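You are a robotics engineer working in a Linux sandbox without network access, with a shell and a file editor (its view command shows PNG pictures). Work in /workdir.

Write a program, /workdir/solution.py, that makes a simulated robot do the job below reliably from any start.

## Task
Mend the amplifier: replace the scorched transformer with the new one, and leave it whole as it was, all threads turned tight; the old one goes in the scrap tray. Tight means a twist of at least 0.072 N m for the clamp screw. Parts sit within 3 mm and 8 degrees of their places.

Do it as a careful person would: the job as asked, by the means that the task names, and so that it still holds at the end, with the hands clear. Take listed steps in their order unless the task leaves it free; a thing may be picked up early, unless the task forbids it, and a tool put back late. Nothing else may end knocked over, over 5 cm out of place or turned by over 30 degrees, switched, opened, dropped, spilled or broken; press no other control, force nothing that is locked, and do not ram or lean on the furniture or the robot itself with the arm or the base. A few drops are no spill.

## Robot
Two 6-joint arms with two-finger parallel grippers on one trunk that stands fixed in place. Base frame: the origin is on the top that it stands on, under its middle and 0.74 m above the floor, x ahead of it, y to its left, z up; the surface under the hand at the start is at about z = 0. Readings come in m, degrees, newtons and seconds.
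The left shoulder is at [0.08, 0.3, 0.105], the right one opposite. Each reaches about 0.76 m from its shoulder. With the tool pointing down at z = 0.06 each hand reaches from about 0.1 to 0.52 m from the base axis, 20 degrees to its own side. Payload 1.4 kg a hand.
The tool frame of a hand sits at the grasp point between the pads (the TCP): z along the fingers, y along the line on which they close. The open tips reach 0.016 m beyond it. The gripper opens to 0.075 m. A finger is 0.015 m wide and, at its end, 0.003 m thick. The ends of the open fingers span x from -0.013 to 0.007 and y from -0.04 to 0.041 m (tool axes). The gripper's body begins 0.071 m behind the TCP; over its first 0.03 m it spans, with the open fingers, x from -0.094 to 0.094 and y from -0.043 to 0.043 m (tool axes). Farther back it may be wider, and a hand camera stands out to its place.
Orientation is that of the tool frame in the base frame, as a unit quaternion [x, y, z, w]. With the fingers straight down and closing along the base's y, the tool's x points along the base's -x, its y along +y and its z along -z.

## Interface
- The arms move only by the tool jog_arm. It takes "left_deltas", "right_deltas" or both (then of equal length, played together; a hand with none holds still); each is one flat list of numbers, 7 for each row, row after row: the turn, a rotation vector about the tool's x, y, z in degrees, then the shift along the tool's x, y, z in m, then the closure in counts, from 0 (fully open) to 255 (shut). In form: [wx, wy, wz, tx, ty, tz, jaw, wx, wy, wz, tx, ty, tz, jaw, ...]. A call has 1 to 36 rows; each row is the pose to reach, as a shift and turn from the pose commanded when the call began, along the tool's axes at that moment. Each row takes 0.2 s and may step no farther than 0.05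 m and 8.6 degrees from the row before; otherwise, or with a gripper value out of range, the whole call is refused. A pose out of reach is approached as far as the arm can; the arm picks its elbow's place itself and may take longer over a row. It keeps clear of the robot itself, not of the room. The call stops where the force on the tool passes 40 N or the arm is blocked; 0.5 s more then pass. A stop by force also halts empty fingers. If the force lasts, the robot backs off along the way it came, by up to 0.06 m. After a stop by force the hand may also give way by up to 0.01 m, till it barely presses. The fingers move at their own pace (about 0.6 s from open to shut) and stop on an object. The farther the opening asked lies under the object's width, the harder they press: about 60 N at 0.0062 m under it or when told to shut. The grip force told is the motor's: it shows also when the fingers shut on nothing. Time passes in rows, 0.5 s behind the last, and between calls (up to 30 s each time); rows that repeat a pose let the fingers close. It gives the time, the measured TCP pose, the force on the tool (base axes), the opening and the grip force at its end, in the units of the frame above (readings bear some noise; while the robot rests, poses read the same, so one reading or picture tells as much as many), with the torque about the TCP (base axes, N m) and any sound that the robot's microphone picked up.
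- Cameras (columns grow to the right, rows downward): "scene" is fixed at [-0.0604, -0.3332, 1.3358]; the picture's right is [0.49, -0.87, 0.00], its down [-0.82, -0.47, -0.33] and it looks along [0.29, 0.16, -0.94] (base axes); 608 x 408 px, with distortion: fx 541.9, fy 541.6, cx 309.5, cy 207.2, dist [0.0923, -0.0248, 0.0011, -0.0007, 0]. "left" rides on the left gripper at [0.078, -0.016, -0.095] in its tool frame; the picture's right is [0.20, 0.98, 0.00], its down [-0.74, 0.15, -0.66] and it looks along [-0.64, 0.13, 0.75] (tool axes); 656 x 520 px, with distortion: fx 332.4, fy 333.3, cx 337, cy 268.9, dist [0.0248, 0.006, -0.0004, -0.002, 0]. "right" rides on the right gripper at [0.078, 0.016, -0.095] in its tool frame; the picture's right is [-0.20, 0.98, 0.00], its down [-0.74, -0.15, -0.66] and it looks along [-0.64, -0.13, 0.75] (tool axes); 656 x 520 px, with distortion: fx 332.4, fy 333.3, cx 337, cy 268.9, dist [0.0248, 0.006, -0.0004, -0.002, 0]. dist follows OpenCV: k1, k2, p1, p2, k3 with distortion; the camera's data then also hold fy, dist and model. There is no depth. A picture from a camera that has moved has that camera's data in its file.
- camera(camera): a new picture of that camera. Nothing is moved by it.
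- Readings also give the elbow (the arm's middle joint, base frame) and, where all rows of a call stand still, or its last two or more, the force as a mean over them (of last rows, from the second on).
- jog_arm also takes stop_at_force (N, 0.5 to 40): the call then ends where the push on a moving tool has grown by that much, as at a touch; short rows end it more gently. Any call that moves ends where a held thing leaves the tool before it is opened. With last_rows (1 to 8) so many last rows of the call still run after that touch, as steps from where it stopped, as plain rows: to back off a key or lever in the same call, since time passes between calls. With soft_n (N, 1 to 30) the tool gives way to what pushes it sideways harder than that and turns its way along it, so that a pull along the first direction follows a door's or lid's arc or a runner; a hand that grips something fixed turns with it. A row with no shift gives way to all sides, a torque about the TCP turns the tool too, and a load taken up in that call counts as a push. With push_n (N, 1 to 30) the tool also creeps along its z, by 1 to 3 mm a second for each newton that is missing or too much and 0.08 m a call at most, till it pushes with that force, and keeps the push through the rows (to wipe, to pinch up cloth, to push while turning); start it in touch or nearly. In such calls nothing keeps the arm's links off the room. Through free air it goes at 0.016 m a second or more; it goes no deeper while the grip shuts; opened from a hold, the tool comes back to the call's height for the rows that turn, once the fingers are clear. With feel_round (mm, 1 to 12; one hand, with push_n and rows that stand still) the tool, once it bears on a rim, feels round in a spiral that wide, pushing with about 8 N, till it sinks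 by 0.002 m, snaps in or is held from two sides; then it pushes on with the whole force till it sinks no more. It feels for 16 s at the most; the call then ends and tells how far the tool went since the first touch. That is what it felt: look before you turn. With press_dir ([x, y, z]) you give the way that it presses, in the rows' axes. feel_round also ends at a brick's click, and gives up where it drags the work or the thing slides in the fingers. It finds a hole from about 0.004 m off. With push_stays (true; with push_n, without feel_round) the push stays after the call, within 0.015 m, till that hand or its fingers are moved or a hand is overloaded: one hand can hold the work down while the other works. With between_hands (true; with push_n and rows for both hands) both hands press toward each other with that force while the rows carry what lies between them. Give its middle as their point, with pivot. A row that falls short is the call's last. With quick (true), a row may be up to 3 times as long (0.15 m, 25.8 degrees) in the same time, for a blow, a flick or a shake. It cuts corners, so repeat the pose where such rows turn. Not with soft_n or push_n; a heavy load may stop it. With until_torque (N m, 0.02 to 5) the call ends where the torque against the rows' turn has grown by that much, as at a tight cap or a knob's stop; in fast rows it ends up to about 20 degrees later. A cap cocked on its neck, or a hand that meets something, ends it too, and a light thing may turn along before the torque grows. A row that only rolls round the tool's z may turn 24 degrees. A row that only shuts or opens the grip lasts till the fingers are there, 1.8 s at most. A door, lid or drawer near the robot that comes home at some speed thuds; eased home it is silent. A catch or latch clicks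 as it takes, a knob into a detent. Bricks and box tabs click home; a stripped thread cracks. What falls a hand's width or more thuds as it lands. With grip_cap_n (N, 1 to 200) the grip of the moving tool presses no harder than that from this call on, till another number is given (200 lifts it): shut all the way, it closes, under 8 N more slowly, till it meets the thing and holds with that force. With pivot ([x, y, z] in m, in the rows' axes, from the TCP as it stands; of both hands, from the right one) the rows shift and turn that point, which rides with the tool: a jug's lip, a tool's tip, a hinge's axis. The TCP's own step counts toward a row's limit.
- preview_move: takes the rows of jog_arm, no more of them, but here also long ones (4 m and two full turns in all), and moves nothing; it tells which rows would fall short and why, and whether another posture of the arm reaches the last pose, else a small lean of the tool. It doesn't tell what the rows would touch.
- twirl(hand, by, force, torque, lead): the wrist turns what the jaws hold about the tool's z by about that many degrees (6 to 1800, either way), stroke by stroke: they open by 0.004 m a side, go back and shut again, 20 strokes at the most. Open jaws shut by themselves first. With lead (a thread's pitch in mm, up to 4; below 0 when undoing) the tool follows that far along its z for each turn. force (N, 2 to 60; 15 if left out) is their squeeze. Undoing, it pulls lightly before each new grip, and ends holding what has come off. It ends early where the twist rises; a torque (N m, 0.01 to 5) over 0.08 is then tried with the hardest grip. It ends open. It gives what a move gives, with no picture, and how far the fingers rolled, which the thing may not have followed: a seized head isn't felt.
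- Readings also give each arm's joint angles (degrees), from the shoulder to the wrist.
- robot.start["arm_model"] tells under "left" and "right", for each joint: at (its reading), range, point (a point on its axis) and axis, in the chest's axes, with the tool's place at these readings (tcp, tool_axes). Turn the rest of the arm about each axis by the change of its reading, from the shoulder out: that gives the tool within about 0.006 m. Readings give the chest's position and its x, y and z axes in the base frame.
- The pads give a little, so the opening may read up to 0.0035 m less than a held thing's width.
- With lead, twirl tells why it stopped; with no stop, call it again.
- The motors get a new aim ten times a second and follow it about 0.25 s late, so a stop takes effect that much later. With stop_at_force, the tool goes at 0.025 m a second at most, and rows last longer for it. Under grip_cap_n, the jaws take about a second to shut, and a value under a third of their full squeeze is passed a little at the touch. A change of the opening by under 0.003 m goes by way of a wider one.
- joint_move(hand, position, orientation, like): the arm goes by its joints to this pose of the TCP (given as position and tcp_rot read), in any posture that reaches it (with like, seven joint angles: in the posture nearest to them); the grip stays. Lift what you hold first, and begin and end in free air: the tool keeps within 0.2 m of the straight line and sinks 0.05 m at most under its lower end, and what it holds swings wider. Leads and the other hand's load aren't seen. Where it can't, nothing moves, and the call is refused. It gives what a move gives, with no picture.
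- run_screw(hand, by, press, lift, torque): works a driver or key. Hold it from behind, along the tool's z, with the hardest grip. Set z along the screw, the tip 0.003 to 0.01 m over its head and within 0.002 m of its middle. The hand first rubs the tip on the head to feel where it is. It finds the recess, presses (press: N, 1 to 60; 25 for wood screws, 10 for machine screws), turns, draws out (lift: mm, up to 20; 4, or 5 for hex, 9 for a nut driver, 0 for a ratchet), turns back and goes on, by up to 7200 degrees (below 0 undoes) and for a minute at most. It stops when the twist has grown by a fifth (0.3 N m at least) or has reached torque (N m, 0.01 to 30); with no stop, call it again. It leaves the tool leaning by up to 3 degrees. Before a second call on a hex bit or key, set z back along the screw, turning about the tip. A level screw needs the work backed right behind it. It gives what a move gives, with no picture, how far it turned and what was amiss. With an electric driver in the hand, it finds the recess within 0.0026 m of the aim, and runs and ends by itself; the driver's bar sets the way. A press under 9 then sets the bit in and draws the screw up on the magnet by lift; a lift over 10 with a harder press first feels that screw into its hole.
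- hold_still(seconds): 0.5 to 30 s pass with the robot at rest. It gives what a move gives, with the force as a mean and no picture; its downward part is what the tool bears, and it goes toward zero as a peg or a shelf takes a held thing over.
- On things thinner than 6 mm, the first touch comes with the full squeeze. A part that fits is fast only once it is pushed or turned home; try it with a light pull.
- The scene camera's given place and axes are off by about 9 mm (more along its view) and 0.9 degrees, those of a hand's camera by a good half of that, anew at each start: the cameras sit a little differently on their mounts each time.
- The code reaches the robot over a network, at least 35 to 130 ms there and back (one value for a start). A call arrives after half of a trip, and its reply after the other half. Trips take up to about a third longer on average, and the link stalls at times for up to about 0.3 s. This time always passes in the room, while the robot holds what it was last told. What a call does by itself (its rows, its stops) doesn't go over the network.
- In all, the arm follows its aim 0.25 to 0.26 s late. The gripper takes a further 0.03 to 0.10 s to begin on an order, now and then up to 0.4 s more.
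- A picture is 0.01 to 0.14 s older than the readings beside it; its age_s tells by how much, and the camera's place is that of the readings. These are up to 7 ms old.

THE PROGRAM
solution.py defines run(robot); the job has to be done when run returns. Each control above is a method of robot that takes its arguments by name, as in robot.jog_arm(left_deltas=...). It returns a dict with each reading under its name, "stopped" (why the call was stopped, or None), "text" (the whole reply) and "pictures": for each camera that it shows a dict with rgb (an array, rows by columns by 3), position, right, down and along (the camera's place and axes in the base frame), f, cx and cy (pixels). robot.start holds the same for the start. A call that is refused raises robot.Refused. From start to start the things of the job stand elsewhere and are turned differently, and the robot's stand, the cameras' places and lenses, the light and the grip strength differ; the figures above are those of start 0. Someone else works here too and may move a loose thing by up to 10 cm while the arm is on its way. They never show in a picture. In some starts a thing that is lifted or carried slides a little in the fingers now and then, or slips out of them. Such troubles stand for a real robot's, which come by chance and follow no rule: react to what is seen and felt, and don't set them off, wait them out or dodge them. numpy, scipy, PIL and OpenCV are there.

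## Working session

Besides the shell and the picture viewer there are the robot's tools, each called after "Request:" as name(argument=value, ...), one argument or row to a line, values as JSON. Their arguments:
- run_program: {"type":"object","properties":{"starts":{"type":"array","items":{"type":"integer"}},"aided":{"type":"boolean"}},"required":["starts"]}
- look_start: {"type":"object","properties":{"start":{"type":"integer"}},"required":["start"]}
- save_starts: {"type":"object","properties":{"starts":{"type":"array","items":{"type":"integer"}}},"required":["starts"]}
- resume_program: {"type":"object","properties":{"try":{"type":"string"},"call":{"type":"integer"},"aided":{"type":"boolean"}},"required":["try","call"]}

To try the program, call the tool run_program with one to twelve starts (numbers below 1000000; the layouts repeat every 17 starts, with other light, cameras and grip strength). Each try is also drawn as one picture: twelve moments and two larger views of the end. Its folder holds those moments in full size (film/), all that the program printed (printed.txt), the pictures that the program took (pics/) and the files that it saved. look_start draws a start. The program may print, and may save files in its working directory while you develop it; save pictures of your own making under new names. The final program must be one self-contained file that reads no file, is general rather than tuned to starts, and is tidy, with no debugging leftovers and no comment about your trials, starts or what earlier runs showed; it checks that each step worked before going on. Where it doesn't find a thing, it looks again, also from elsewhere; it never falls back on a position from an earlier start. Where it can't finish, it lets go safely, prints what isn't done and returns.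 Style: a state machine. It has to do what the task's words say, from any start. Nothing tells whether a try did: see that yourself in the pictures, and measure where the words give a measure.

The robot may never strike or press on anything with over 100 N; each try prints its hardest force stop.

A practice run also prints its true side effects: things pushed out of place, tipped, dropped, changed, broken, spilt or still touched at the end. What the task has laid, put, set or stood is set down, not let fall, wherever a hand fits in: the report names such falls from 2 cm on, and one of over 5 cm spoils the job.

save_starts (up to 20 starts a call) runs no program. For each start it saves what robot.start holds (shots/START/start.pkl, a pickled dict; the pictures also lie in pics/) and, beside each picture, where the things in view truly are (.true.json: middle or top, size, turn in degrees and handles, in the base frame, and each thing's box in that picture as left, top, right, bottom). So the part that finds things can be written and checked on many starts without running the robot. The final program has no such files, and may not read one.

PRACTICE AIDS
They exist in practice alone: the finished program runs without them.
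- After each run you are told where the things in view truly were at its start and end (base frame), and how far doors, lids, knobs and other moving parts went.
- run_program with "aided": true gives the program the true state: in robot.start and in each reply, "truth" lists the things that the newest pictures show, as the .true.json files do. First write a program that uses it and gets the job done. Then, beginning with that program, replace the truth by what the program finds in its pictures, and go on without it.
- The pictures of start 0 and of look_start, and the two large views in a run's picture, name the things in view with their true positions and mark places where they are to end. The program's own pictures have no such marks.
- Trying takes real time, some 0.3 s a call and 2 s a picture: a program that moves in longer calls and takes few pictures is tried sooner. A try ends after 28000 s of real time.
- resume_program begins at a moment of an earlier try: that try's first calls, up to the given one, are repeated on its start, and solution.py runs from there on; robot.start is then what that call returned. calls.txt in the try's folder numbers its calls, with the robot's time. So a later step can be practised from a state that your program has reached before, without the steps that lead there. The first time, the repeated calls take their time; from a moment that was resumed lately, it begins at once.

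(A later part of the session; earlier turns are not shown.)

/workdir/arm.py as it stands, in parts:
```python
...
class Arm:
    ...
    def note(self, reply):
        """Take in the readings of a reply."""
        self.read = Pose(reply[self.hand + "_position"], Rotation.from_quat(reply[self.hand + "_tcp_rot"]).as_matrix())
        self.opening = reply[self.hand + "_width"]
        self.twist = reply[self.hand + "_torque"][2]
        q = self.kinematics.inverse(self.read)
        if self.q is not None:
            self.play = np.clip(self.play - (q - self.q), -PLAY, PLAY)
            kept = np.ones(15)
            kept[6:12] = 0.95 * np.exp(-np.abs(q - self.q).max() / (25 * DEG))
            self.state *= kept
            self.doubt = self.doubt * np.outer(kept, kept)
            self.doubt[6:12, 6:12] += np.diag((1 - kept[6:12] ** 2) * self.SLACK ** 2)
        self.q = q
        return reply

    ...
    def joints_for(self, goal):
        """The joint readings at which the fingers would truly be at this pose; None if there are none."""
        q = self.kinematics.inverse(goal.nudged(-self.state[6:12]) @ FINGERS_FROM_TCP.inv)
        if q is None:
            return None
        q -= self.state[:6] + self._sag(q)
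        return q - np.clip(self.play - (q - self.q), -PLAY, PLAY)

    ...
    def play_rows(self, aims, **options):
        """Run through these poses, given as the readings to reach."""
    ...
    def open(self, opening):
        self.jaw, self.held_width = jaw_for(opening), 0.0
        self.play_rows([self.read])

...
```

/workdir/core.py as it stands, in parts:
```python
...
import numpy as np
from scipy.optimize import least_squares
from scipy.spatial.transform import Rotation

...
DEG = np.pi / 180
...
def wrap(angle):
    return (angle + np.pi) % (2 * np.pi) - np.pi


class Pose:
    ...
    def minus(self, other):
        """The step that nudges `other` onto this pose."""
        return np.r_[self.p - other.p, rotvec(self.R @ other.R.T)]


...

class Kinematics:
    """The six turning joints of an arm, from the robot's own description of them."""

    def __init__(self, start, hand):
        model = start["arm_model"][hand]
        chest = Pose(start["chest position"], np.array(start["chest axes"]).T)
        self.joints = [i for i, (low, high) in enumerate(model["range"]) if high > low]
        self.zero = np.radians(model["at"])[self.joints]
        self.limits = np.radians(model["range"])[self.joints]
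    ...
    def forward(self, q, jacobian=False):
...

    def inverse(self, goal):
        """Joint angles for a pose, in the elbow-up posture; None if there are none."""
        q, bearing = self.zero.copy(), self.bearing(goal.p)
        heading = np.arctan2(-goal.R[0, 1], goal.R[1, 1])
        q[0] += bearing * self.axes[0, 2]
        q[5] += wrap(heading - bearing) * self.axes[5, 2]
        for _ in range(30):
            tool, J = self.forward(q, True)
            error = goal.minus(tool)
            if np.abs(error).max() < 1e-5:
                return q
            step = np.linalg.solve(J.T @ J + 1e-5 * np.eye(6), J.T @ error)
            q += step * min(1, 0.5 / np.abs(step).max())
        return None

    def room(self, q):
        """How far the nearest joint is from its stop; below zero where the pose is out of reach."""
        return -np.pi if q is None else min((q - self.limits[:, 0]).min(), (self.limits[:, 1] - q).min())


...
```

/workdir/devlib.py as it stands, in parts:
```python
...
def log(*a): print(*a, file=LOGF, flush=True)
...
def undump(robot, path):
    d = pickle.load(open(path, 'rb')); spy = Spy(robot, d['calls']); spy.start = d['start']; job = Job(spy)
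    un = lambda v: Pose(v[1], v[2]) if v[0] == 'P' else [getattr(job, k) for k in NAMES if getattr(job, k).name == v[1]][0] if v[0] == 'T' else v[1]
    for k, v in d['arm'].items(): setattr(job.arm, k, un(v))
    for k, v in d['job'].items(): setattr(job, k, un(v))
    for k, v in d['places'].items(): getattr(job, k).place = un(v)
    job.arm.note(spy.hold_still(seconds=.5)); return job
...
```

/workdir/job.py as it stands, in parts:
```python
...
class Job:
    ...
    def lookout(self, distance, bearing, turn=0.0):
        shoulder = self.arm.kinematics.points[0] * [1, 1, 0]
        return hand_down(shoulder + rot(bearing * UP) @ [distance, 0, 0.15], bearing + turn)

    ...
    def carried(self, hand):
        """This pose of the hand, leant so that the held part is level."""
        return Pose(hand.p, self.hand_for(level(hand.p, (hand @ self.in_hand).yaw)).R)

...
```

Request:
resume_program(
  try="016_start1",
  call=141,
  aided=true,
)

```text
start 1: the program ran to its end; ended at 211 s after 13 calls; force stops 0; side effects: ps burnt is still touched; picture: runs/018_start1/film.png
truly, at the start (base frame, m): amplifier chassis middle [0.283, -0.12, 0.031], turned -86.0 degrees; new transformer middle [0.366, -0.371, 0.024], turned -11.0 degrees; clamp disc middle [0.272, -0.086, 0.053], turned -86.0 degrees; clamp screw middle [0.272, -0.086, 0.052], turned -86.0 degrees; scorched transformer middle [0.273, -0.095, 0.037], turned -86.0 degrees; yellow test lead middle [0.32, 0.32, 0.003]; spares board middle [0.32, -0.387, 0.011], turned -90.0 degrees; red test lead middle [0.319, 0.43, 0.003]; cross screwdriver middle [0.32, -0.449, 0.024], turned 0.0 degrees; yellow plug middle [0.196, 0.293, 0.007], turned -90.0 degrees; scrap tray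 middle [0.293, 0.129, 0.015], turned -91.0 degrees; leaflet middle [0.58, -0.145, 0.133], turned -90.0 degrees; blue test lead middle [0.319, -0.61, 0.003]; yellow polishing cloth middle [0.519, 0.61, 0.017], its own corners [[0.501, 0.616, 0.001], [0.475, 0.54, 0.001], [0.579, 0.601, 0.001], [0.61, 0.663, 0.001]], 22% lying open; blue plug middle [0.196, -0.637, 0.007], turned -90.0 degrees; drive drum middle [0.03, -0.445, 0.013], turned -86.0 degrees
truly, at the end (base frame, m): amplifier chassis middle [0.283, -0.12, 0.031], turned -86.0 degrees; new transformer middle [0.366, -0.371, 0.024], turned -11.0 degrees; clamp disc middle [0.227, -0.027, 0.029], turned -101.0 degrees; clamp screw middle [0.227, -0.028, 0.034], turned 86.0 degrees; scorched transformer middle [0.346, 0.151, 0.086], turned -171.0 degrees; scrap top [0.293, 0.129, 0.004], turned -91.0 degrees; scrap tray middle [0.293, 0.129, 0.015], turned -91.0 degrees; red test lead middle [0.319, 0.43, 0.003]; yellow test lead middle [0.32, 0.32, 0.003]; yellow plug middle [0.196, 0.293, 0.007], turned -90.0 degrees; yellow polishing cloth middle [0.519, 0.61, 0.017], its own corners [[0.501, 0.616, 0.001], [0.475, 0.54, 0.001], [0.579, 0.601, 0.001], [0.61, 0.663, 0.001]], 22% lying open; leaflet middle [0.58, -0.145, 0.133], turned -90.0 degrees; folded blue t-shirt middle [0.189, 0.788, 0.029], turned -89.0 degrees; folded blue t-shirt middle [0.196, 0.791, 0.009], turned -91.0 degrees
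```

```bash
cd /workdir && grep -v '^left\|^chest' runs/018_start1/log.txt
```

```text
time_s: 204.7
right_position: [0.3483, 0.162, 0.1172]
right_tcp_rot: [0.08, 0.971, 0.099, 0.205]
right_ft_force: [-2.4, -4.1, -5.9]
right_torque: [0.72, -0.44, 0.03]
right_width: 0.0576
right_gripper_force: 34.4
right_joint angles: [58.7, 58.3, 0.0, 20.0, 80.3, 105.6, 65.1]
right_elbow: [0.187, -0.0909, 0.2441]
right joints allow a turn about the tool's z of: [50.0, 0.0]
[0.2 0.2 0.2] [([0.339, 0.141, 0.068], 5)]
[0.2 0.2 0.2] [([0.34, 0.143, 0.072], 6)]
[0.2 0.2 0.2] [([0.342, 0.146, 0.074], 7)]
[0.2 0.2 0.2] [([0.343, 0.147, 0.078], 8)]
[0.2 0.2 0.2] [([0.344, 0.149, 0.082], 9)]
206.6 [350.2 163.6 115.4] [58.6, 59.2, 0.0, 18.9, 80.3, 105.6, 65.1] [-0.8, -1.6, -6.6] [([0.345, 0.151, 0.086], 10)]
207.9 [350.3 163.6 115.4] [58.6, 59.2, 0.0, 18.9, 80.3, 105.6, 65.1] [-0.8, -1.9, -5.8] [([0.345, 0.151, 0.086], 10)]
209.2 [350.3 163.7 115.5] [58.6, 59.2, 0.0, 18.8, 80.3, 105.6, 65.1] [-1.5, -1.5, -5.5] [([0.345, 0.151, 0.086], 10)]
210.5 [350.3 163.7 115.6] [58.6, 59.2, 0.0, 18.8, 80.3, 105.6, 65.1] [0.0, -1.9, -5.0] [([0.346, 0.151, 0.086], 10)]
```

```bash
cd /workdir && cat > exp.py <<'EOF'
def run(robot):
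    job = undump(robot, '/workdir/runs/016_start1/job_142.pkl'); a = job.arm
    a.note(robot.hold_still(seconds=2))
    def err():
        t = [t for t in robot.camera(camera='right')['truth'] if 'scorched' in t['name']][0]
        return round(t['centre'][2]*1e3 - (a.pose @ job.in_hand)([.0095,0,.015])[2]*1e3)
    far = a.q.copy(); near = a.joints_for(job.carried(job.lookout(.35, 56*DEG)))
    log(far/DEG, near/DEG, err())
    for n, ease in ((6,0),(6,0),(12,0),(12,1),(24,0),(24,1)):
        for q in (near, far):
            u = np.arange(1,n+1)/n
            if ease: u = u*u*(3-2*u)
            a.play_rows([a.kinematics.forward(a.q+(q-a.q)*s) for s in u])
            e = [err() for k in range(3)]; a.note(robot.hold_still(seconds=1.5))
            log('RES', n, ease, 'near' if q is near else 'far', e, err())
EOF
sh mk
```

```text
(no output)
```

Request:
resume_program(
  try="016_start1",
  call=141,
  aided=true,
)

```text
start 1: the program crashed; ended at 209 s after 4 calls; force stops 0; side effects: ps burnt is still touched; picture: runs/019_start1/film.png
truly, at the start (base frame, m): amplifier chassis middle [0.283, -0.12, 0.031], turned -86.0 degrees; new transformer middle [0.366, -0.371, 0.024], turned -11.0 degrees; clamp disc middle [0.272, -0.086, 0.053], turned -86.0 degrees; clamp screw middle [0.272, -0.086, 0.052], turned -86.0 degrees; scorched transformer middle [0.273, -0.095, 0.037], turned -86.0 degrees; yellow test lead middle [0.32, 0.32, 0.003]; spares board middle [0.32, -0.387, 0.011], turned -90.0 degrees; red test lead middle [0.319, 0.43, 0.003]; cross screwdriver middle [0.32, -0.449, 0.024], turned 0.0 degrees; yellow plug middle [0.196, 0.293, 0.007], turned -90.0 degrees; scrap tray middle [0.293, 0.129, 0.015], turned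 -91.0 degrees; leaflet middle [0.58, -0.145, 0.133], turned -90.0 degrees; blue test lead middle [0.319, -0.61, 0.003]; yellow polishing cloth middle [0.519, 0.61, 0.017], its own corners [[0.501, 0.616, 0.001], [0.475, 0.54, 0.001], [0.579, 0.601, 0.001], [0.61, 0.663, 0.001]], 22% lying open; blue plug middle [0.196, -0.637, 0.007], turned -90.0 degrees; drive drum middle [0.03, -0.445, 0.013], turned -86.0 degrees
truly, at the end (base frame, m): amplifier chassis middle [0.283, -0.12, 0.031], turned -86.0 degrees; new transformer middle [0.366, -0.371, 0.024], turned -11.0 degrees; clamp disc middle [0.227, -0.027, 0.029], turned -101.0 degrees; clamp screw middle [0.227, -0.028, 0.034], turned 86.0 degrees; scorched transformer middle [0.345, 0.151, 0.086], turned -171.0 degrees; scrap top [0.293, 0.129, 0.004], turned -91.0 degrees; scrap tray middle [0.293, 0.129, 0.015], turned -91.0 degrees; red test lead middle [0.319, 0.43, 0.003]; yellow test lead middle [0.32, 0.32, 0.003]; yellow plug middle [0.196, 0.293, 0.007], turned -90.0 degrees; yellow polishing cloth middle [0.519, 0.61, 0.017], its own corners [[0.501, 0.616, 0.001], [0.475, 0.54, 0.001], [0.579, 0.601, 0.001], [0.61, 0.663, 0.001]], 22% lying open; leaflet middle [0.58, -0.145, 0.133], turned -90.0 degrees; folded blue t-shirt middle [0.189, 0.788, 0.029], turned -89.0 degrees; folded blue t-shirt middle [0.196, 0.791, 0.009], turned -91.0 degrees
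Traceback (most recent call last):
  File "solution.py", line 1299, in run
    a.play_rows([a.kinematics.forward(a.q+(q-a.q)*s) for s in u])
    ~~~~~~~~~~~^^^^^^^^^^^^^^^^^^^^^^^^^^^^^^^^^^^^^^^^^^^^^^^^^^
  File "solution.py", line 678, in play_rows
    reply = self.note(self.robot.jog_arm(**{self.hand + "_deltas": [float(v) for v in rows]}, **options))
                      ~~~~~~~~~~~~~~~~~~^^^^^^^^^^^^^^^^^^^^^^^^^^^^^^^^^^^^^^^^^^^^^^^^^^^^^^^^^^^^^^^^
  File "solution.py", line 1219, in f
    try: r = getattr(self.r, name)(**kw)
             ~~~~~~~~~~~~~~~~~~~~~^^^^^^
Refused: row 1 steps farther than a row can; nothing moved
```

```bash
cd /workdir && cut -c1-100 runs/019_start1/log.txt
```

```text
  143 t206 rows 1 {'seconds': 0.5} F [-2.  -2.7 -5.6] Tz 0.01 w 57.6 34.3 
[ 58.7  58.3  20.5  79.5 105.7  65.1] [55.7  7.9 89.5 59.3 87.8  1.5] -6
144 REFUSED row 1 steps farther than a row can; nothing moved
```

```bash
cd /workdir && sed -i 's/    log(far\/DEG/    near[5] = far[5]-10*DEG; near[4] = far[4]\n    log(far\/DEG/; s/((6,0),(6,0),(12,0),(12,1),(24,0),(24,1))/((7,0),(14,0),(14,1),(24,0),(24,1),(36,1))/' exp.py && sh mk
```

```text
(no output)
```

Request:
resume_program(
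  try="016_start1",
  call=141,
  aided=true,
)

```text
start 1: the program crashed; ended at 218 s after 14 calls; force stops 0; side effects: ps burnt is still touched; picture: runs/020_start1/film.png
truly, at the start (base frame, m): amplifier chassis middle [0.283, -0.12, 0.031], turned -86.0 degrees; new transformer middle [0.366, -0.371, 0.024], turned -11.0 degrees; clamp disc middle [0.272, -0.086, 0.053], turned -86.0 degrees; clamp screw middle [0.272, -0.086, 0.052], turned -86.0 degrees; scorched transformer middle [0.273, -0.095, 0.037], turned -86.0 degrees; yellow test lead middle [0.32, 0.32, 0.003]; spares board middle [0.32, -0.387, 0.011], turned -90.0 degrees; red test lead middle [0.319, 0.43, 0.003]; cross screwdriver middle [0.32, -0.449, 0.024], turned 0.0 degrees; yellow plug middle [0.196, 0.293, 0.007], turned -90.0 degrees; scrap tray middle [0.293, 0.129, 0.015], turned -91.0 degrees; leaflet middle [0.58, -0.145, 0.133], turned -90.0 degrees; blue test lead middle [0.319, -0.61, 0.003]; yellow polishing cloth middle [0.519, 0.61, 0.017], its own corners [[0.501, 0.616, 0.001], [0.475, 0.54, 0.001], [0.579, 0.601, 0.001], [0.61, 0.663, 0.001]], 22% lying open; blue plug middle [0.196, -0.637, 0.007], turned -90.0 degrees; drive drum middle [0.03, -0.445, 0.013], turned -86.0 degrees
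truly, at the end (base frame, m): amplifier chassis middle [0.283, -0.12, 0.031], turned -86.0 degrees; new transformer middle [0.366, -0.371, 0.024], turned -11.0 degrees; clamp disc middle [0.227, -0.027, 0.029], turned -101.0 degrees; clamp screw middle [0.227, -0.028, 0.034], turned 86.0 degrees; scorched transformer middle [0.348, 0.149, 0.086], turned -171.0 degrees; scrap top [0.293, 0.129, 0.004], turned -91.0 degrees; scrap tray middle [0.293, 0.129, 0.015], turned -91.0 degrees; red test lead middle [0.319, 0.43, 0.003]; yellow test lead middle [0.32, 0.32, 0.003]; yellow plug middle [0.196, 0.293, 0.007], turned -90.0 degrees; yellow polishing cloth middle [0.519, 0.61, 0.017], its own corners [[0.501, 0.616, 0.001], [0.475, 0.54, 0.001], [0.579, 0.601, 0.001], [0.61, 0.663, 0.001]], 22% lying open; leaflet middle [0.58, -0.145, 0.133], turned -90.0 degrees; folded blue t-shirt middle [0.189, 0.788, 0.029], turned -89.0 degrees; folded blue t-shirt middle [0.196, 0.791, 0.009], turned -91.0 degrees
Traceback (most recent call last):
  File "solution.py", line 1301, in run
    e = [err() for k in range(3)]; a.note(robot.hold_still(seconds=1.5))
                                   ~~~~~~^^^^^^^^^^^^^^^^^^^^^^^^^^^^^^^
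  File "solution.py", line 619, in note
    self.play = np.clip(self.play - (q - self.q), -PLAY, PLAY)
                                     ~~^~~~~~~~
TypeError: unsupported operand type(s) for -: 'NoneType' and 'float'
```

```bash
cd /workdir && grep 'RES\|REF' runs/020_start1/log.txt | cut -c1-100
```

```text
RES 7 0 near [20, 16, 12] -2
```

```bash
cd /workdir && python3 - <<'EOF'
s=open('core.py').read()
a=s.index('    def inverse'); b=s.index('    def room')
s=s[:a]+'''    def nearest(self, goal, q):
        """Joint angles near `q` that bring the tool as close to a pose as it gets, and what is left over."""
        for _ in range(30):
            tool, J = self.forward(q, True)
            error = goal.minus(tool)
            if np.abs(error).max() < 1e-5:
                break
            step = np.linalg.solve(J.T @ J + (1e-5 + 0.1 * error @ error) * np.eye(6), J.T @ error)
            q = q + step * min(1, 0.5 / np.abs(step).max())
        return q, np.abs(error).max()

    def inverse(self, goal):
        """Joint angles for a pose, in the elbow-up posture; None if there are none."""
        q, bearing = self.zero.copy(), self.bearing(goal.p)
        q[0] += bearing * self.axes[0, 2]
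        q[5] += wrap(heading_of(goal) - bearing) * self.axes[5, 2]
        q, left_over = self.nearest(goal, q)
        return q if left_over < 1e-4 else None

'''+s[b:]
s=s.replace('''class Kinematics:''','''def heading_of(hand):
    return np.arctan2(-hand.R[0, 1], hand.R[1, 1])


class Kinematics:''')
s=s.replace("from scipy.optimize import least_squares\n","")
open('core.py','w').write(s)
s=open('arm.py').read()
s=s.replace("        q = self.kinematics.inverse(self.read)\n","        q = self.kinematics.nearest(self.read, np.radians(reply[self.hand + \"_joint angles\"])[self.kinematics.joints])[0]\n")
open('arm.py','w').write(s)
EOF
sh mk
```

```text
(no output)
```

Request:
resume_program(
  try="016_start1",
  call=141,
  aided=true,
)

```text
start 1: the program ran to its end; ended at 298 s after 75 calls; force stops 0; side effects: ps burnt is still touched; picture: runs/021_start1/film.png
truly, at the start (base frame, m): amplifier chassis middle [0.283, -0.12, 0.031], turned -86.0 degrees; new transformer middle [0.366, -0.371, 0.024], turned -11.0 degrees; clamp disc middle [0.272, -0.086, 0.053], turned -86.0 degrees; clamp screw middle [0.272, -0.086, 0.052], turned -86.0 degrees; scorched transformer middle [0.273, -0.095, 0.037], turned -86.0 degrees; yellow test lead middle [0.32, 0.32, 0.003]; spares board middle [0.32, -0.387, 0.011], turned -90.0 degrees; red test lead middle [0.319, 0.43, 0.003]; cross screwdriver middle [0.32, -0.449, 0.024], turned 0.0 degrees; yellow plug middle [0.196, 0.293, 0.007], turned -90.0 degrees; scrap tray middle [0.293, 0.129, 0.015], turned -91.0 degrees; leaflet middle [0.58, -0.145, 0.133], turned -90.0 degrees; blue test lead middle [0.319, -0.61, 0.003]; yellow polishing cloth middle [0.519, 0.61, 0.017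], its own corners [[0.501, 0.616, 0.001], [0.475, 0.54, 0.001], [0.579, 0.601, 0.001], [0.61, 0.663, 0.001]], 22% lying open; blue plug middle [0.196, -0.637, 0.007], turned -90.0 degrees; drive drum middle [0.03, -0.445, 0.013], turned -86.0 degrees
truly, at the end (base frame, m): amplifier chassis middle [0.283, -0.12, 0.031], turned -86.0 degrees; new transformer middle [0.366, -0.371, 0.024], turned -11.0 degrees; clamp disc middle [0.227, -0.027, 0.029], turned -101.0 degrees; clamp screw middle [0.227, -0.028, 0.034], turned 86.0 degrees; scorched transformer middle [0.348, 0.149, 0.085], turned -171.0 degrees; scrap top [0.293, 0.129, 0.004], turned -91.0 degrees; scrap tray middle [0.293, 0.129, 0.015], turned -91.0 degrees; red test lead middle [0.319, 0.43, 0.003]; yellow test lead middle [0.32, 0.32, 0.003]; yellow plug middle [0.196, 0.293, 0.007], turned -90.0 degrees; yellow polishing cloth middle [0.519, 0.61, 0.017], its own corners [[0.501, 0.616, 0.001], [0.475, 0.54, 0.001], [0.579, 0.601, 0.001], [0.61, 0.663, 0.001]], 22% lying open; leaflet middle [0.58, -0.145, 0.133], turned -90.0 degrees; folded blue t-shirt middle [0.189, 0.788, 0.029], turned -89.0 degrees; folded blue t-shirt middle [0.196, 0.791, 0.009], turned -91.0 degrees
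```

```bash
cd /workdir && grep 'RES\|REF' runs/021_start1/log.txt | cut -c1-100
```

```text
RES 7 0 near [20, 16, 12] -2
RES 7 0 far [-7, -6, -6] -6
RES 14 0 near [-3, -3, -3] -3
RES 14 0 far [-21, -18, -14] -6
RES 14 1 near [-4, -4, -4] -3
RES 14 1 far [-24, -20, -16] -12
RES 24 0 near [-8, -8, -8] -8
RES 24 0 far [-12, -12, -12] -11
RES 24 1 near [-8, -8, -8] -8
RES 24 1 far [-12, -12, -12] -12
RES 36 1 near [-8, -8, -8] -8
RES 36 1 far [-11, -11, -11] -11
```

```bash
cd /workdir; ./sec 016_start1 LIFT_NEW TIGHTEN | grep -v '^ [0-9]* t[0-9]* rows [0-9]* F.* 0\.[0-9] $' | sed 's/ Tz [-0-9.]*//' | cut -c1-215
```

```text
== LIFT_NEW call 165 15:40:39
 L168 tip [271.3 21.1 136.5] amp 66/73 [-3.1 -3.8 -3.2 -0.6 0.9 0.3] | new 128/133 [-2. -0.3 -1.3 -1.8 -0.7 2.7] TRUE [366. -371. 24.] 0 -11.0
grasp (30, 0)
grasp (30, 0)
 L171 tip [287.6 66.7 85.2] amp 55/57 [-2.2 -1.1 -1.2 -0.4 1.3 0.1] | new 132/133 [-1.3 0 0.8 0.1 -0.4 -0.1] TRUE [366. -371. 24.] 0 -11.0
 172 t253 rows 6 s15 F [-0.4 0 0.8] w 73.4 0.1 
 L173 tip [291.3 62.9 50.3] amp - | new 130/131 [-0.9 -0.3 0 -0.2 0.4 0.2] TRUE [366. -371. 24.] 0 -11.0
 174 t255 rows 6 s15 F [-0.3 -0.9 1.9] w 73.4 0.0 
 L175 tip [289.7 63.5 17.3] amp - | new 123/127 [-0.8 0.8 0.1 -0.3 0.4 0.1] TRUE [366. -371. 24.] 0 -11.0
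 176 t257 rows 1 {'grip_cap_n': 40} F [0.3 -0.2 0.2] w 58.0 34.9 
 L177 tip [289. 63.4 15.9] amp - HELD 117/129 in [0.3 -0.1 22.9] at [289.2 63.2 9.4 0.6 75.8] TRUE [366. -371. 24.] 0 -11.0
 178 t260 rows 8 F [0.1 0 -5.4] w 58.0 35.3 
== SEAT_NEW call 178 15:41:08
 179 t262 rows 2 F [4.3 -1.1 1.4] w 18.4 0.1 stopped in row 2 (right hand): the held thing left the tool; the commanded pose is now the measured one
!! TROUBLE the load has slipped out of the fingers ['seat_new:910', 'insert:1126', 'travel:1066', 'move:690', 'play_rows:681']
== SEAT_NEW call 179 15:41:11
== LIFT_NEW call 179 15:41:11
 180 t262 rows 5 F [-4.3 1.8 -0.4] w 0.0 23.4 stopped in row 1 (right hand): the held thing left the tool; the commanded pose is now the measured one
 L181 tip [289.1 65.2 88.1] amp 57/60 [-1.9 -1.3 -1.6 -0.3 1.2 0.2] | new 104/112 [-2.6 -4.8 -0.1 0.3 -1. 7.7] TRUE [362. -377. 24.] 0 -17.0
grasp (30, 0)
grasp (30, 0)
 182 t264 rows 2 F [-0.1 -0.2 -0.1] w 0.0 23.7 
 L184 tip [293.7 60.9 83.9] amp 66/76 [-1.2 -0.2 -1.7 -0.5 1. 0.1] | new 132/133 [-0.2 -0.2 0.5 0.1 0.1 -14.2] TRUE [362. -377. 24.] 0 -17.0
 185 t268 rows 6 s15 F [0.5 0.4 0.9] w 73.1 0.0 
 L186 tip [295.2 59.2 50.9] amp - | new 130/131 [-1.3 -0.4 -0.4 -0.3 0.5 0.2] TRUE [362. -377. 24.] 0 -17.0
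 187 t270 rows 6 s15 F [0.7 -0.7 0.3] w 73.1 0.2 
 L188 tip [294.4 61.3 17.9] amp - | new 118/126 [-0.4 0.5 0.2 -0.2 0.2 0.1] TRUE [362. -377. 24.] 0 -17.0
 189 t272 rows 2 s15 F [-0.4 -1.2 0.8] w 73.1 0.0 
 L190 tip [292.9 59.9 16.2] amp - | new 117/122 [-0.3 0.3 -0.3 0 0 -0.] TRUE [362. -377. 24.] 0 -17.0
 191 t274 rows 1 {'grip_cap_n': 40} F [0.2 -0.5 0.3] w 58.0 34.7 
 L192 tip [292.8 59.4 16.2] amp - HELD 115/129 in [1. -0.1 23.] at [293.1 58.4 9.6 0.7 69.8] TRUE [361. -377. 24.] 0 -17.0
 193 t276 rows 8 F [-2.5 0.6 -4.6] w 58.0 34.7 
== SEAT_NEW call 193 15:41:37
 194 t277 rows 2 F [-2.4 0.8 -5.7] w 58.0 35.0 
 195 t280 rows 12 F [1.8 1.6 -3.1] w 58.0 34.6 
 L196 tip [2. -3.9 85.9] amp 170/230 [1.9 -0.7 0.5 0.2 -0.4 -0.2] HELD 120/129 in [1. 0.1 22.9] at [1.2 -4.3 79.4 0.8 -0.2] TRUE [269. -96. 94.] 1 -86.0
 197 t282 rows 5 s15 F [-0.1 0.2 -1.2] w 58.0 34.8 
 L198 tip [0.5 2. 61.] amp 140/185 [-0.5 0.1 -0.3 0.1 -0.1 0.1] HELD 127/129 in [1. 0 23.] at [-0.4 1.5 54.4 0.2 0.2] TRUE [275. -95. 69.] 1 -86.0
 199 t284 rows 2 s15 F [0.7 0.9 -3.] w 58.0 35.5 
 L200 tip [0.6 0.5 58.8] amp 134/179 [0.3 0.1 0.1 0 -0.2 -0.1] HELD 124/129 in [1. 0.1 22.9] at [-0.2 0 52.3 0 0.3] TRUE [273. -95. 66.] 1 -86.0
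 201 t285 rows 4 s15 F [-0.8 0.1 -2.] w 58.0 34.8 
 L202 tip [0.6 1.1 41.7] amp 101/126 [-0.6 -0.1 0.2 0 -0.2 0.] HELD 124/129 in [1. 0 23.] at [-0.2 0.6 35.1 0.1 -0.1] TRUE [274. -95. 49.] 1 -86.0
 203 t288 rows 10 s15 F [0.6 -1.8 11.3] w 58.0 34.9 stopped in row 10 (right hand): the force on the tool changed by as much as was asked; the commanded pose now lies on the row's line, as far along as the tool got
 L204 tip [0.9 0.1 29.1] amp 78/79 [-0.9 -0.1 -0.4 -0.1 -0.2 0.2] HELD 126/129 in [0.4 0.1 23.] at [0.5 0 22.5 1.1 -0.5] TRUE [273. -95. 37.] 0 -86.0
 L207 tip [0.5 0.6 67.4] amp 175/228 [0.4 0.4 -0.1 0 -0.1 0.1] | new 130/132 [0.3 -0.3 -0.6 -0.4 0.1 -0.1] TRUE [273. -95. 37.] 0 -86.0
== RETAKE_DISC call 207 15:42:10
grasp (135, 0)
 L211 tip [-62.5 -36.9 82.6] amp 93/97 [-3.7 0.3 3.4 0.7 0.5 0.] | cla 64/64 [1.3 0.5 -2.8 0.2 0.2 0.] TRUE [227. -27. 29.] 0 -101.0
 212 t300 rows 6 s15 F [-0.3 -0.4 0.7] w 62.6 0.1 
 L213 tip [-64.2 -37.2 52.7] amp 48/51 [0.3 -0.2 0.5 1.4 -0.2 -0.1] | cla 61/64 [-1.1 -0.5 1.2 0.2 0 0.] TRUE [227. -27. 29.] 0 -101.0
 214 t302 rows 5 s15 F [-0.6 -0.3 0.7] w 62.6 0.2 
 L215 tip [-62.1 -39.5 27.2] amp - | cla 51/64 [-1.1 0.2 1.2 -0.4 0.2 -0.] TRUE [227. -27. 29.] 0 -101.0
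 216 t304 rows 1 {'grip_cap_n': 25} F [0.2 0.9 1.6] w 46.8 22.6 
 L217 tip [-62.6 -39.8 26.7] amp - HELD 50/64 in [0.1 -0.2 7.5] at [-62.3 -39.8 35.6 0.1 0.1] TRUE [227. -27. 29.] 0 -101.0
 218 t306 rows 5 F [-1.2 -2.4 -1.6] w 46.8 22.9 
== SEAT_DISC call 218 15:42:30
 219 t307 rows 3 F [0.7 -1.5 -2.1] w 46.8 23.3 
 220 t308 rows 3 F [-1.6 -0.5 -3.] w 46.8 22.8 
 L221 tip [1.5 0.3 87.7] amp 156/170 [-1.2 0.8 0.3 0 0.5 0.3] HELD 58/64 in [0.6 -0.3 7.1] at [2.2 0 97. 0.1 -0.2] TRUE [271. -88. 90.] 1 -101.0
 222 t310 rows 4 s15 F [-0.5 -0.9 0.3] w 46.8 22.6 
 L223 tip [-1.8 0.8 68.5] amp 140/151 [0.1 -0.2 0.1 0 0.2 -0.1] HELD 57/64 in [0.4 -0.3 7.2] at [-1.2 0.6 77.7 0.3 0.2] TRUE [272. -84. 71.] 1 -101.0
 224 t311 rows 2 s15 F [-2.3 -1.6 -1.8] w 46.8 22.6 
 L225 tip [-1.6 -0.5 66.] amp 140/151 [0.3 -0.6 0.4 -0.1 0.1 -0.1] HELD 59/64 in [0.4 -0.3 7.2] at [-1. -0.7 75.3 0.2 -0.] TRUE [271. -85. 69.] 0 -101.0
 226 t312 rows 2 s15 F [2.2 1.1 -0.6] w 46.8 22.5 
 L227 tip [-0.8 1.1 68.7] amp 143/153 [-0.6 0.9 -0.3 0 0.2 0.] HELD 58/64 in [0.3 -0.3 7.3] at [-0.4 0.9 77.8 0.5 0.2] TRUE [272. -86. 71.] 1 -101.0
 228 t314 rows 2 s15 F [1.5 2.3 -0.2] w 46.8 22.5 
 L229 tip [-0.6 -0.1 68.3] amp 143/153 [0.4 -0.5 0.4 -0.1 0.1 -0.2] HELD 58/64 in [0.4 -0.3 7.3] at [-0.1 -0.3 77.4 0.1 0.1] TRUE [271. -86. 71.] 0 -101.0
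 230 t315 rows 3 s15 F [0.2 1.3 0.3] w 46.8 22.9 
 L231 tip [0. -1. 59.7] amp 137/146 [-0.2 -0.2 0.3 0 0.1 -0.1] HELD 60/64 in [0.5 -0.3 7.1] at [0.7 -1.2 69. 0.4 0.1] TRUE [270. -86. 62.] 0 -101.0
 232 t316 rows 2 s15 F [-1.9 -2.5 -1.2] w 46.8 22.7 
 L233 tip [-1.5 0.2 59.6] amp 134/143 [-0.4 -0.3 -0.1 0 0.1 -0.] HELD 62/64 in [0.5 -0.4 7.2] at [-0.8 -0.1 68.9 0.6 -0.3] TRUE [271. -85. 62.] 0 -101.0
 234 t319 rows 8 s15 F [3.7 2.2 6.9] w 46.8 22.5 
 L235 tip [-1.1 0.4 52.3] amp 127/135 [-0.9 0.4 -0.1 0 0.2 0.1] HELD 61/64 in [0.6 -0.3 7.1] at [-0.5 0 61.6 0.5 0.1] TRUE [272. -85. 55.] 1 -101.0
 L238 tip [-0.2 1.5 78.1] amp 154/166 [-0.5 1.4 0.7 0.1 0.2 0.1] | cla 64/64 [0.1 0.2 -2.3 -0.3 0.7 -0.] TRUE [271. -85. 53.] 0 -100.0
```

```bash
cd /workdir && echo "" > exp.py && sh mk && wc -l *.py && cat core.py
```

```text
   199 arm.py
   293 core.py
    82 devlib.py
    78 dv.py
     1 exp.py
   432 job.py
    14 mont.py
    13 s1.py
    13 s2.py
     9 s3.py
   130 shapes.py
  1294 solution.py
   157 things.py
  2715 total
"""Replace the amplifier's scorched transformer, with the right arm and its hand camera.

The fingers undo the clamp screw, lay the clamp disc aside with the screw still in it, swap the
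transformers, put the disc back and turn the screw tight. Everything is found by laying its outline
on the edges in a picture; the amplifier also serves as the gauge for the arm's own errors.
"""

from enum import Enum
from functools import partial

import cv2
import numpy as np
from scipy.spatial.transform import Rotation

MM = 1e-3
DEG = np.pi / 180
UP = np.array([0.0, 0.0, 1.0])


# --------------------------------------------------------------------------- geometry

def rot(vector):
    return cv2.Rodrigues(np.asarray(vector, float))[0]


def rotvec(matrix):
    return Rotation.from_matrix(matrix).as_rotvec()


def unit(vector):
    return vector / (np.linalg.norm(vector, axis=-1, keepdims=True) + 1e-12)


def wrap(angle):
    return (angle + np.pi) % (2 * np.pi) - np.pi


class Pose:
    """A rigid placement: position p and rotation matrix R."""

    def __init__(self, p=(0, 0, 0), R=np.eye(3)):
        self.p, self.R = np.array(p, float), np.array(R, float)

    def __matmul__(self, other):
        return Pose(self.p + self.R @ other.p, self.R @ other.R)

    def __call__(self, points):
        return np.asarray(points, float) @ self.R.T + self.p

    @property
    def inv(self):
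        return Pose(-self.R.T @ self.p, self.R.T)

    @property
    def yaw(self):
        return np.arctan2(self.R[1, 0] - self.R[0, 1], self.R[0, 0] + self.R[1, 1])

    @property
    def tilt(self):
        return np.arccos(np.clip(self.R[2, 2], -1, 1))

    def nudged(self, step):
        """Shifted by step[:3] and turned about its own origin by step[3:], in the outer axes."""
        return Pose(self.p + step[:3], rot(step[3:]) @ self.R)

    def raised(self, height):
        return Pose(self.p + height * UP, self.R)

    def minus(self, other):
        """The step that nudges `other` onto this pose."""
        return np.r_[self.p - other.p, rotvec(self.R @ other.R.T)]


def level(position, yaw=0.0):
    return Pose(position, rot(yaw * UP))


def hand_down(position, heading, lean=0.0):
    """Fingers down and the camera looking toward `heading`; `lean` swings the fingers that way."""
    return Pose(position, rot(heading * UP) @ rot([0, -lean, 0]) @ np.diag([-1.0, 1.0, -1.0]))


def heading_of(hand):
    return np.arctan2(-hand.R[0, 1], hand.R[1, 1])


class Kinematics:
    """The six turning joints of an arm, from the robot's own description of them."""

    def __init__(self, start, hand):
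        model = start["arm_model"][hand]
        chest = Pose(start["chest position"], np.array(start["chest axes"]).T)
        self.joints = [i for i, (low, high) in enumerate(model["range"]) if high > low]
        self.zero = np.radians(model["at"])[self.joints]
        self.limits = np.radians(model["range"])[self.joints]
        self.points = chest(model["point"])[self.joints]
        self.axes = unit(np.array(model["axis"])[self.joints] @ chest.R.T)
        self.tool = chest @ Pose(model["tcp"], Rotation.from_matrix(np.array(model["tool_axes"]).T).as_matrix())

    def forward(self, q, jacobian=False):
        link, axes, points = Pose(), [], []
        for axis, point, angle in zip(self.axes, self.points, q - self.zero):
            axes.append(link.R @ axis)
            points.append(link(point))
            turn = rot(axis * angle)
            link = link @ Pose(point - turn @ point, turn)
        tool = link @ self.tool
        if jacobian:
            return tool, np.hstack([np.cross(axes, tool.p - np.array(points)), axes]).T
        return tool

    def bearing(self, point):
        return np.arctan2(*(np.asarray(point)[:2] - self.points[0, :2])[::-1])

    def nearest(self, goal, q):
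        """Joint angles near `q` that bring the tool as close to a pose as it gets, and what is left over."""
        for _ in range(30):
            tool, J = self.forward(q, True)
            error = goal.minus(tool)
            if np.abs(error).max() < 1e-5:
                break
            step = np.linalg.solve(J.T @ J + (1e-5 + 0.1 * error @ error) * np.eye(6), J.T @ error)
            q = q + step * min(1, 0.5 / np.abs(step).max())
        return q, np.abs(error).max()

    def inverse(self, goal):
        """Joint angles for a pose, in the elbow-up posture; None if there are none."""
        q, bearing = self.zero.copy(), self.bearing(goal.p)
        q[0] += bearing * self.axes[0, 2]
        q[5] += wrap(heading_of(goal) - bearing) * self.axes[5, 2]
        q, left_over = self.nearest(goal, q)
        return q if left_over < 1e-4 else None

    def room(self, q):
        """How far the nearest joint is from its stop; below zero where the pose is out of reach."""
        return -np.pi if q is None else min((q - self.limits[:, 0]).min(), (self.limits[:, 1] - q).min())


# --------------------------------------------------------------------------- edge fitting

class Picture:
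    """A camera picture with its lens."""

    def __init__(self, data):
        self.rgb = np.asarray(data["rgb"])
        self.smooth = cv2.GaussianBlur(self.rgb.astype(np.float32), (0, 0), 0.8)
        self.size = np.array(self.rgb.shape[1::-1])
        self.focus = np.array([data["f"], data.get("fy", data["f"])], float)
        self.centre = np.array([data["cx"], data["cy"]], float)
        self.dist = np.array(data.get("dist", np.zeros(5)), float)
        axes = np.array([data["right"], data["down"], data["along"]]).T
        self.camera = Pose(data["position"], Rotation.from_matrix(axes).as_matrix())
        self.hidden = np.zeros(self.rgb.shape[:2], np.uint8)

    def project(self, points):
        """Pixels of points given in the camera's frame."""
        depth = np.maximum(points[..., 2], 0.005)
        x, y = np.clip(points[..., 0] / depth, -2, 2), np.clip(points[..., 1] / depth, -2, 2)
        k1, k2, p1, p2, k3 = self.dist
        r2 = np.minimum(x * x + y * y, 2)
        gain = 1 + r2 * (k1 + r2 * (k2 + r2 * k3))
        bent = [x * gain + 2 * p1 * x * y + p2 * (r2 + 2 * x * x), y * gain + p1 * (r2 + 2 * y * y) + 2 * p2 * x * y]
        return np.stack(bent, -1) * self.focus + self.centre

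    def rays(self, pixels):
        """Directions, in the camera's frame, in which these pixels look."""
        K = np.array([[self.focus[0], 0, self.centre[0]], [0, self.focus[1], self.centre[1]], [0, 0, 1]])
        flat = cv2.undistortPoints(np.array(pixels, float).reshape(-1, 1, 2), K, self.dist).reshape(-1, 2)
        return unit(np.c_[flat, np.ones(len(flat))])

    def sample(self, pixels, image=None):
        image, pixels = self.smooth if image is None else image, pixels.astype(np.float32)
        return cv2.remap(image, pixels[..., 0], pixels[..., 1], cv2.INTER_LINEAR, borderMode=cv2.BORDER_REPLICATE)

    def shows(self, pixels):
        """Which pixels lie inside the picture and are not hidden."""
        column, row = np.moveaxis(np.clip(np.rint(pixels), 0, self.size - 1).astype(int), -1, 0)
        return ((pixels > 3) & (pixels < self.size - 4)).all(-1) & (self.hidden[row, column] == 0)

    def hide(self, points, margin=7):
        """Leave out of all fits what the convex hull of these points (camera's frame) covers."""
        hull = cv2.convexHull(np.rint(self.project(points)).astype(np.int32))
        cv2.fillConvexPoly(self.hidden, hull, 1)
        cv2.polylines(self.hidden, [hull], True, 1, margin)


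def edge_cue(change, other_change=(0, 0, 0), by_colour=False):
    """What marks an edge: either of two changes of log colour, from its inside to its outside.

    With `by_colour` the edge is located by the first change alone, so that shadows don't shift it.
    """
    return np.r_[change, other_change, by_colour]


class Outline:
    """Points along the edges that a thing shows to an eye, in the thing's own frame.

    Each row holds a point, the edge's direction, the outward direction and the edge's cue.
    """

    def __init__(self, eye):
        self.eye = eye
        self.rows = np.zeros((0, 16))

    def add(self, points, tangents, outward, cue, rounding=0.0):
        points, tangents, outward = np.broadcast_arrays(points, tangents, outward)
        cue = np.tile(cue, (len(points), 1))
        across = unit(np.cross(tangents, points - self.eye))
        across *= np.sign((across * outward).sum(1))[:, None]
        self.rows = np.vstack([self.rows, np.hstack([points + rounding * across, tangents, across, cue])])

    def line(self, a, b, outward, cue, count, rounding=0.0):
        a, b = np.array(a, float), np.array(b, float)
        share = (np.arange(count)[:, None] + 0.5) / count
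        self.add(a + share * (b - a), unit(b - a), outward, cue, rounding)

    def circle(self, centre, radius, cue, count, rounding=0.0, keep=None):
        angle = np.arange(count) * 2 * np.pi / count
        spokes = np.c_[np.cos(angle), np.sin(angle), np.zeros(count)]
        if keep is not None:
            spokes = spokes[keep(spokes)]
        self.add(centre + radius * spokes, np.cross(UP, spokes), spokes, cue, rounding)

    def scaled(self, factor):
        self.rows[:, :3] *= factor
        return self


def find_edges(picture, rows, pose, reach):
    """Search across each outline point for its edge. Gives pixels, normals and which were found."""
    points = pose(rows[:, :3])
    pixels = picture.project(points)
    along = unit(picture.project(points + 1e-4 * rows[:, 3:6] @ pose.R.T) - pixels)
    normals = along[:, ::-1] * [-1, 1]
    normals *= np.sign(((picture.project(points + 1e-4 * rows[:, 6:9] @ pose.R.T) - pixels) * normals).sum(1))[:, None]
    steps = np.arange(-reach - 3, reach + 4.0)
    path = pixels[:, None] + steps[:, None] * normals[:, None]
    profile = sum(picture.sample(path + k * along[:, None]) for k in (-1.5, 0, 1.5)) / 3
    change, cues = profile[:, 2:] - profile[:, :-2], rows[:, 9:15].reshape(-1, 2, 3)
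    slope = np.where(rows[:, 15:] > 0, 2 * (change * unit(cues[:, :1])).sum(2), np.linalg.norm(change, axis=2))
    before, here, after = slope[:, 1:-3], slope[:, 2:-2], slope[:, 3:-1]
    logs = np.log(profile + 10)
    match = ((logs[:, 6:] - logs[:, :-6]) @ cues.swapaxes(1, 2)).max(2)
    usable = (here >= before) & (here >= after) & (here > 6) & (match > 0.5) & picture.shows(path[:, 3:-3])
    score = usable * np.sqrt(np.abs(here)) * np.minimum(match, 2) * np.exp(-0.5 * (steps[3:-3] / reach) ** 2)
    best = np.arange(len(rows)), score.argmax(1)
    bend = np.minimum(before[best] - 2 * here[best] + after[best], -1e-6)
    offset = steps[3:-3][best[1]] + np.clip(0.5 * (before[best] - after[best]) / bend, -1, 1)
    seen = (points[:, 2] > 0.02) & picture.shows(pixels)
    return pixels + offset[:, None] * normals, normals, seen & (score[best] > 0), seen


class Fit:
    """The pose of a thing that best lays its outline on the edges in one or more pictures.

    `views` pairs each picture with its camera's pose in the frame that the thing's pose is wanted in.
    `spread` holds how far (three shifts, three turns) the guess may be off.
    """

    def __init__(self, views, shape, guess, spread, reaches=(12, 8, 5, 3, 3), start=None):
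        pose, prior = start or guess, np.diag(1 / np.square(spread))
        for reach in reaches:
            matches, self.shown = [], 0
            for picture, camera in views:
                rows = shape(pose.inv(camera.p)).rows
                hits, normals, found, seen = find_edges(picture, rows, camera.inv @ pose, reach)
                matches.append((picture, camera.inv, rows[found, :3], hits[found], normals[found]))
                self.shown += seen.sum()
            for sweep in range(5):
                misses, J = self._misses(matches, pose)
                weights = 1 / (1 + (misses / max(0.6, 0.4 * reach * 0.7 ** sweep)) ** 2) ** 2
                self.information = J.T @ (J * weights[:, None])
                pull = J.T @ (weights * misses) + prior @ pose.minus(guess)
                pose = pose.nudged(-np.linalg.solve(self.information + prior, pull))
        self.pose = pose
        self.hits = int((np.abs(misses) < 1.2).sum())
        self.share = self.hits / max(self.shown, 1)

    @staticmethod
    def _misses(matches, pose):
        misses, J = [], []
        for picture, to_camera, points, hits, normals in matches:
            arms = points @ pose.R.T
            shifted = to_camera(arms + pose.p + 1e-6 * np.vstack([np.zeros(3), np.eye(3)])[:, None])
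            miss = ((picture.project(shifted) - hits) * normals).sum(2)
            gradient = (miss[1:] - miss[0]).T * 1e6
            misses.append(miss[0])
            J.append(np.hstack([gradient, np.cross(arms, gradient)]))
        return np.concatenate(misses), np.vstack(J)


def spread(shift, turn):
    return np.r_[np.full(3, shift), np.full(3, turn)]
```

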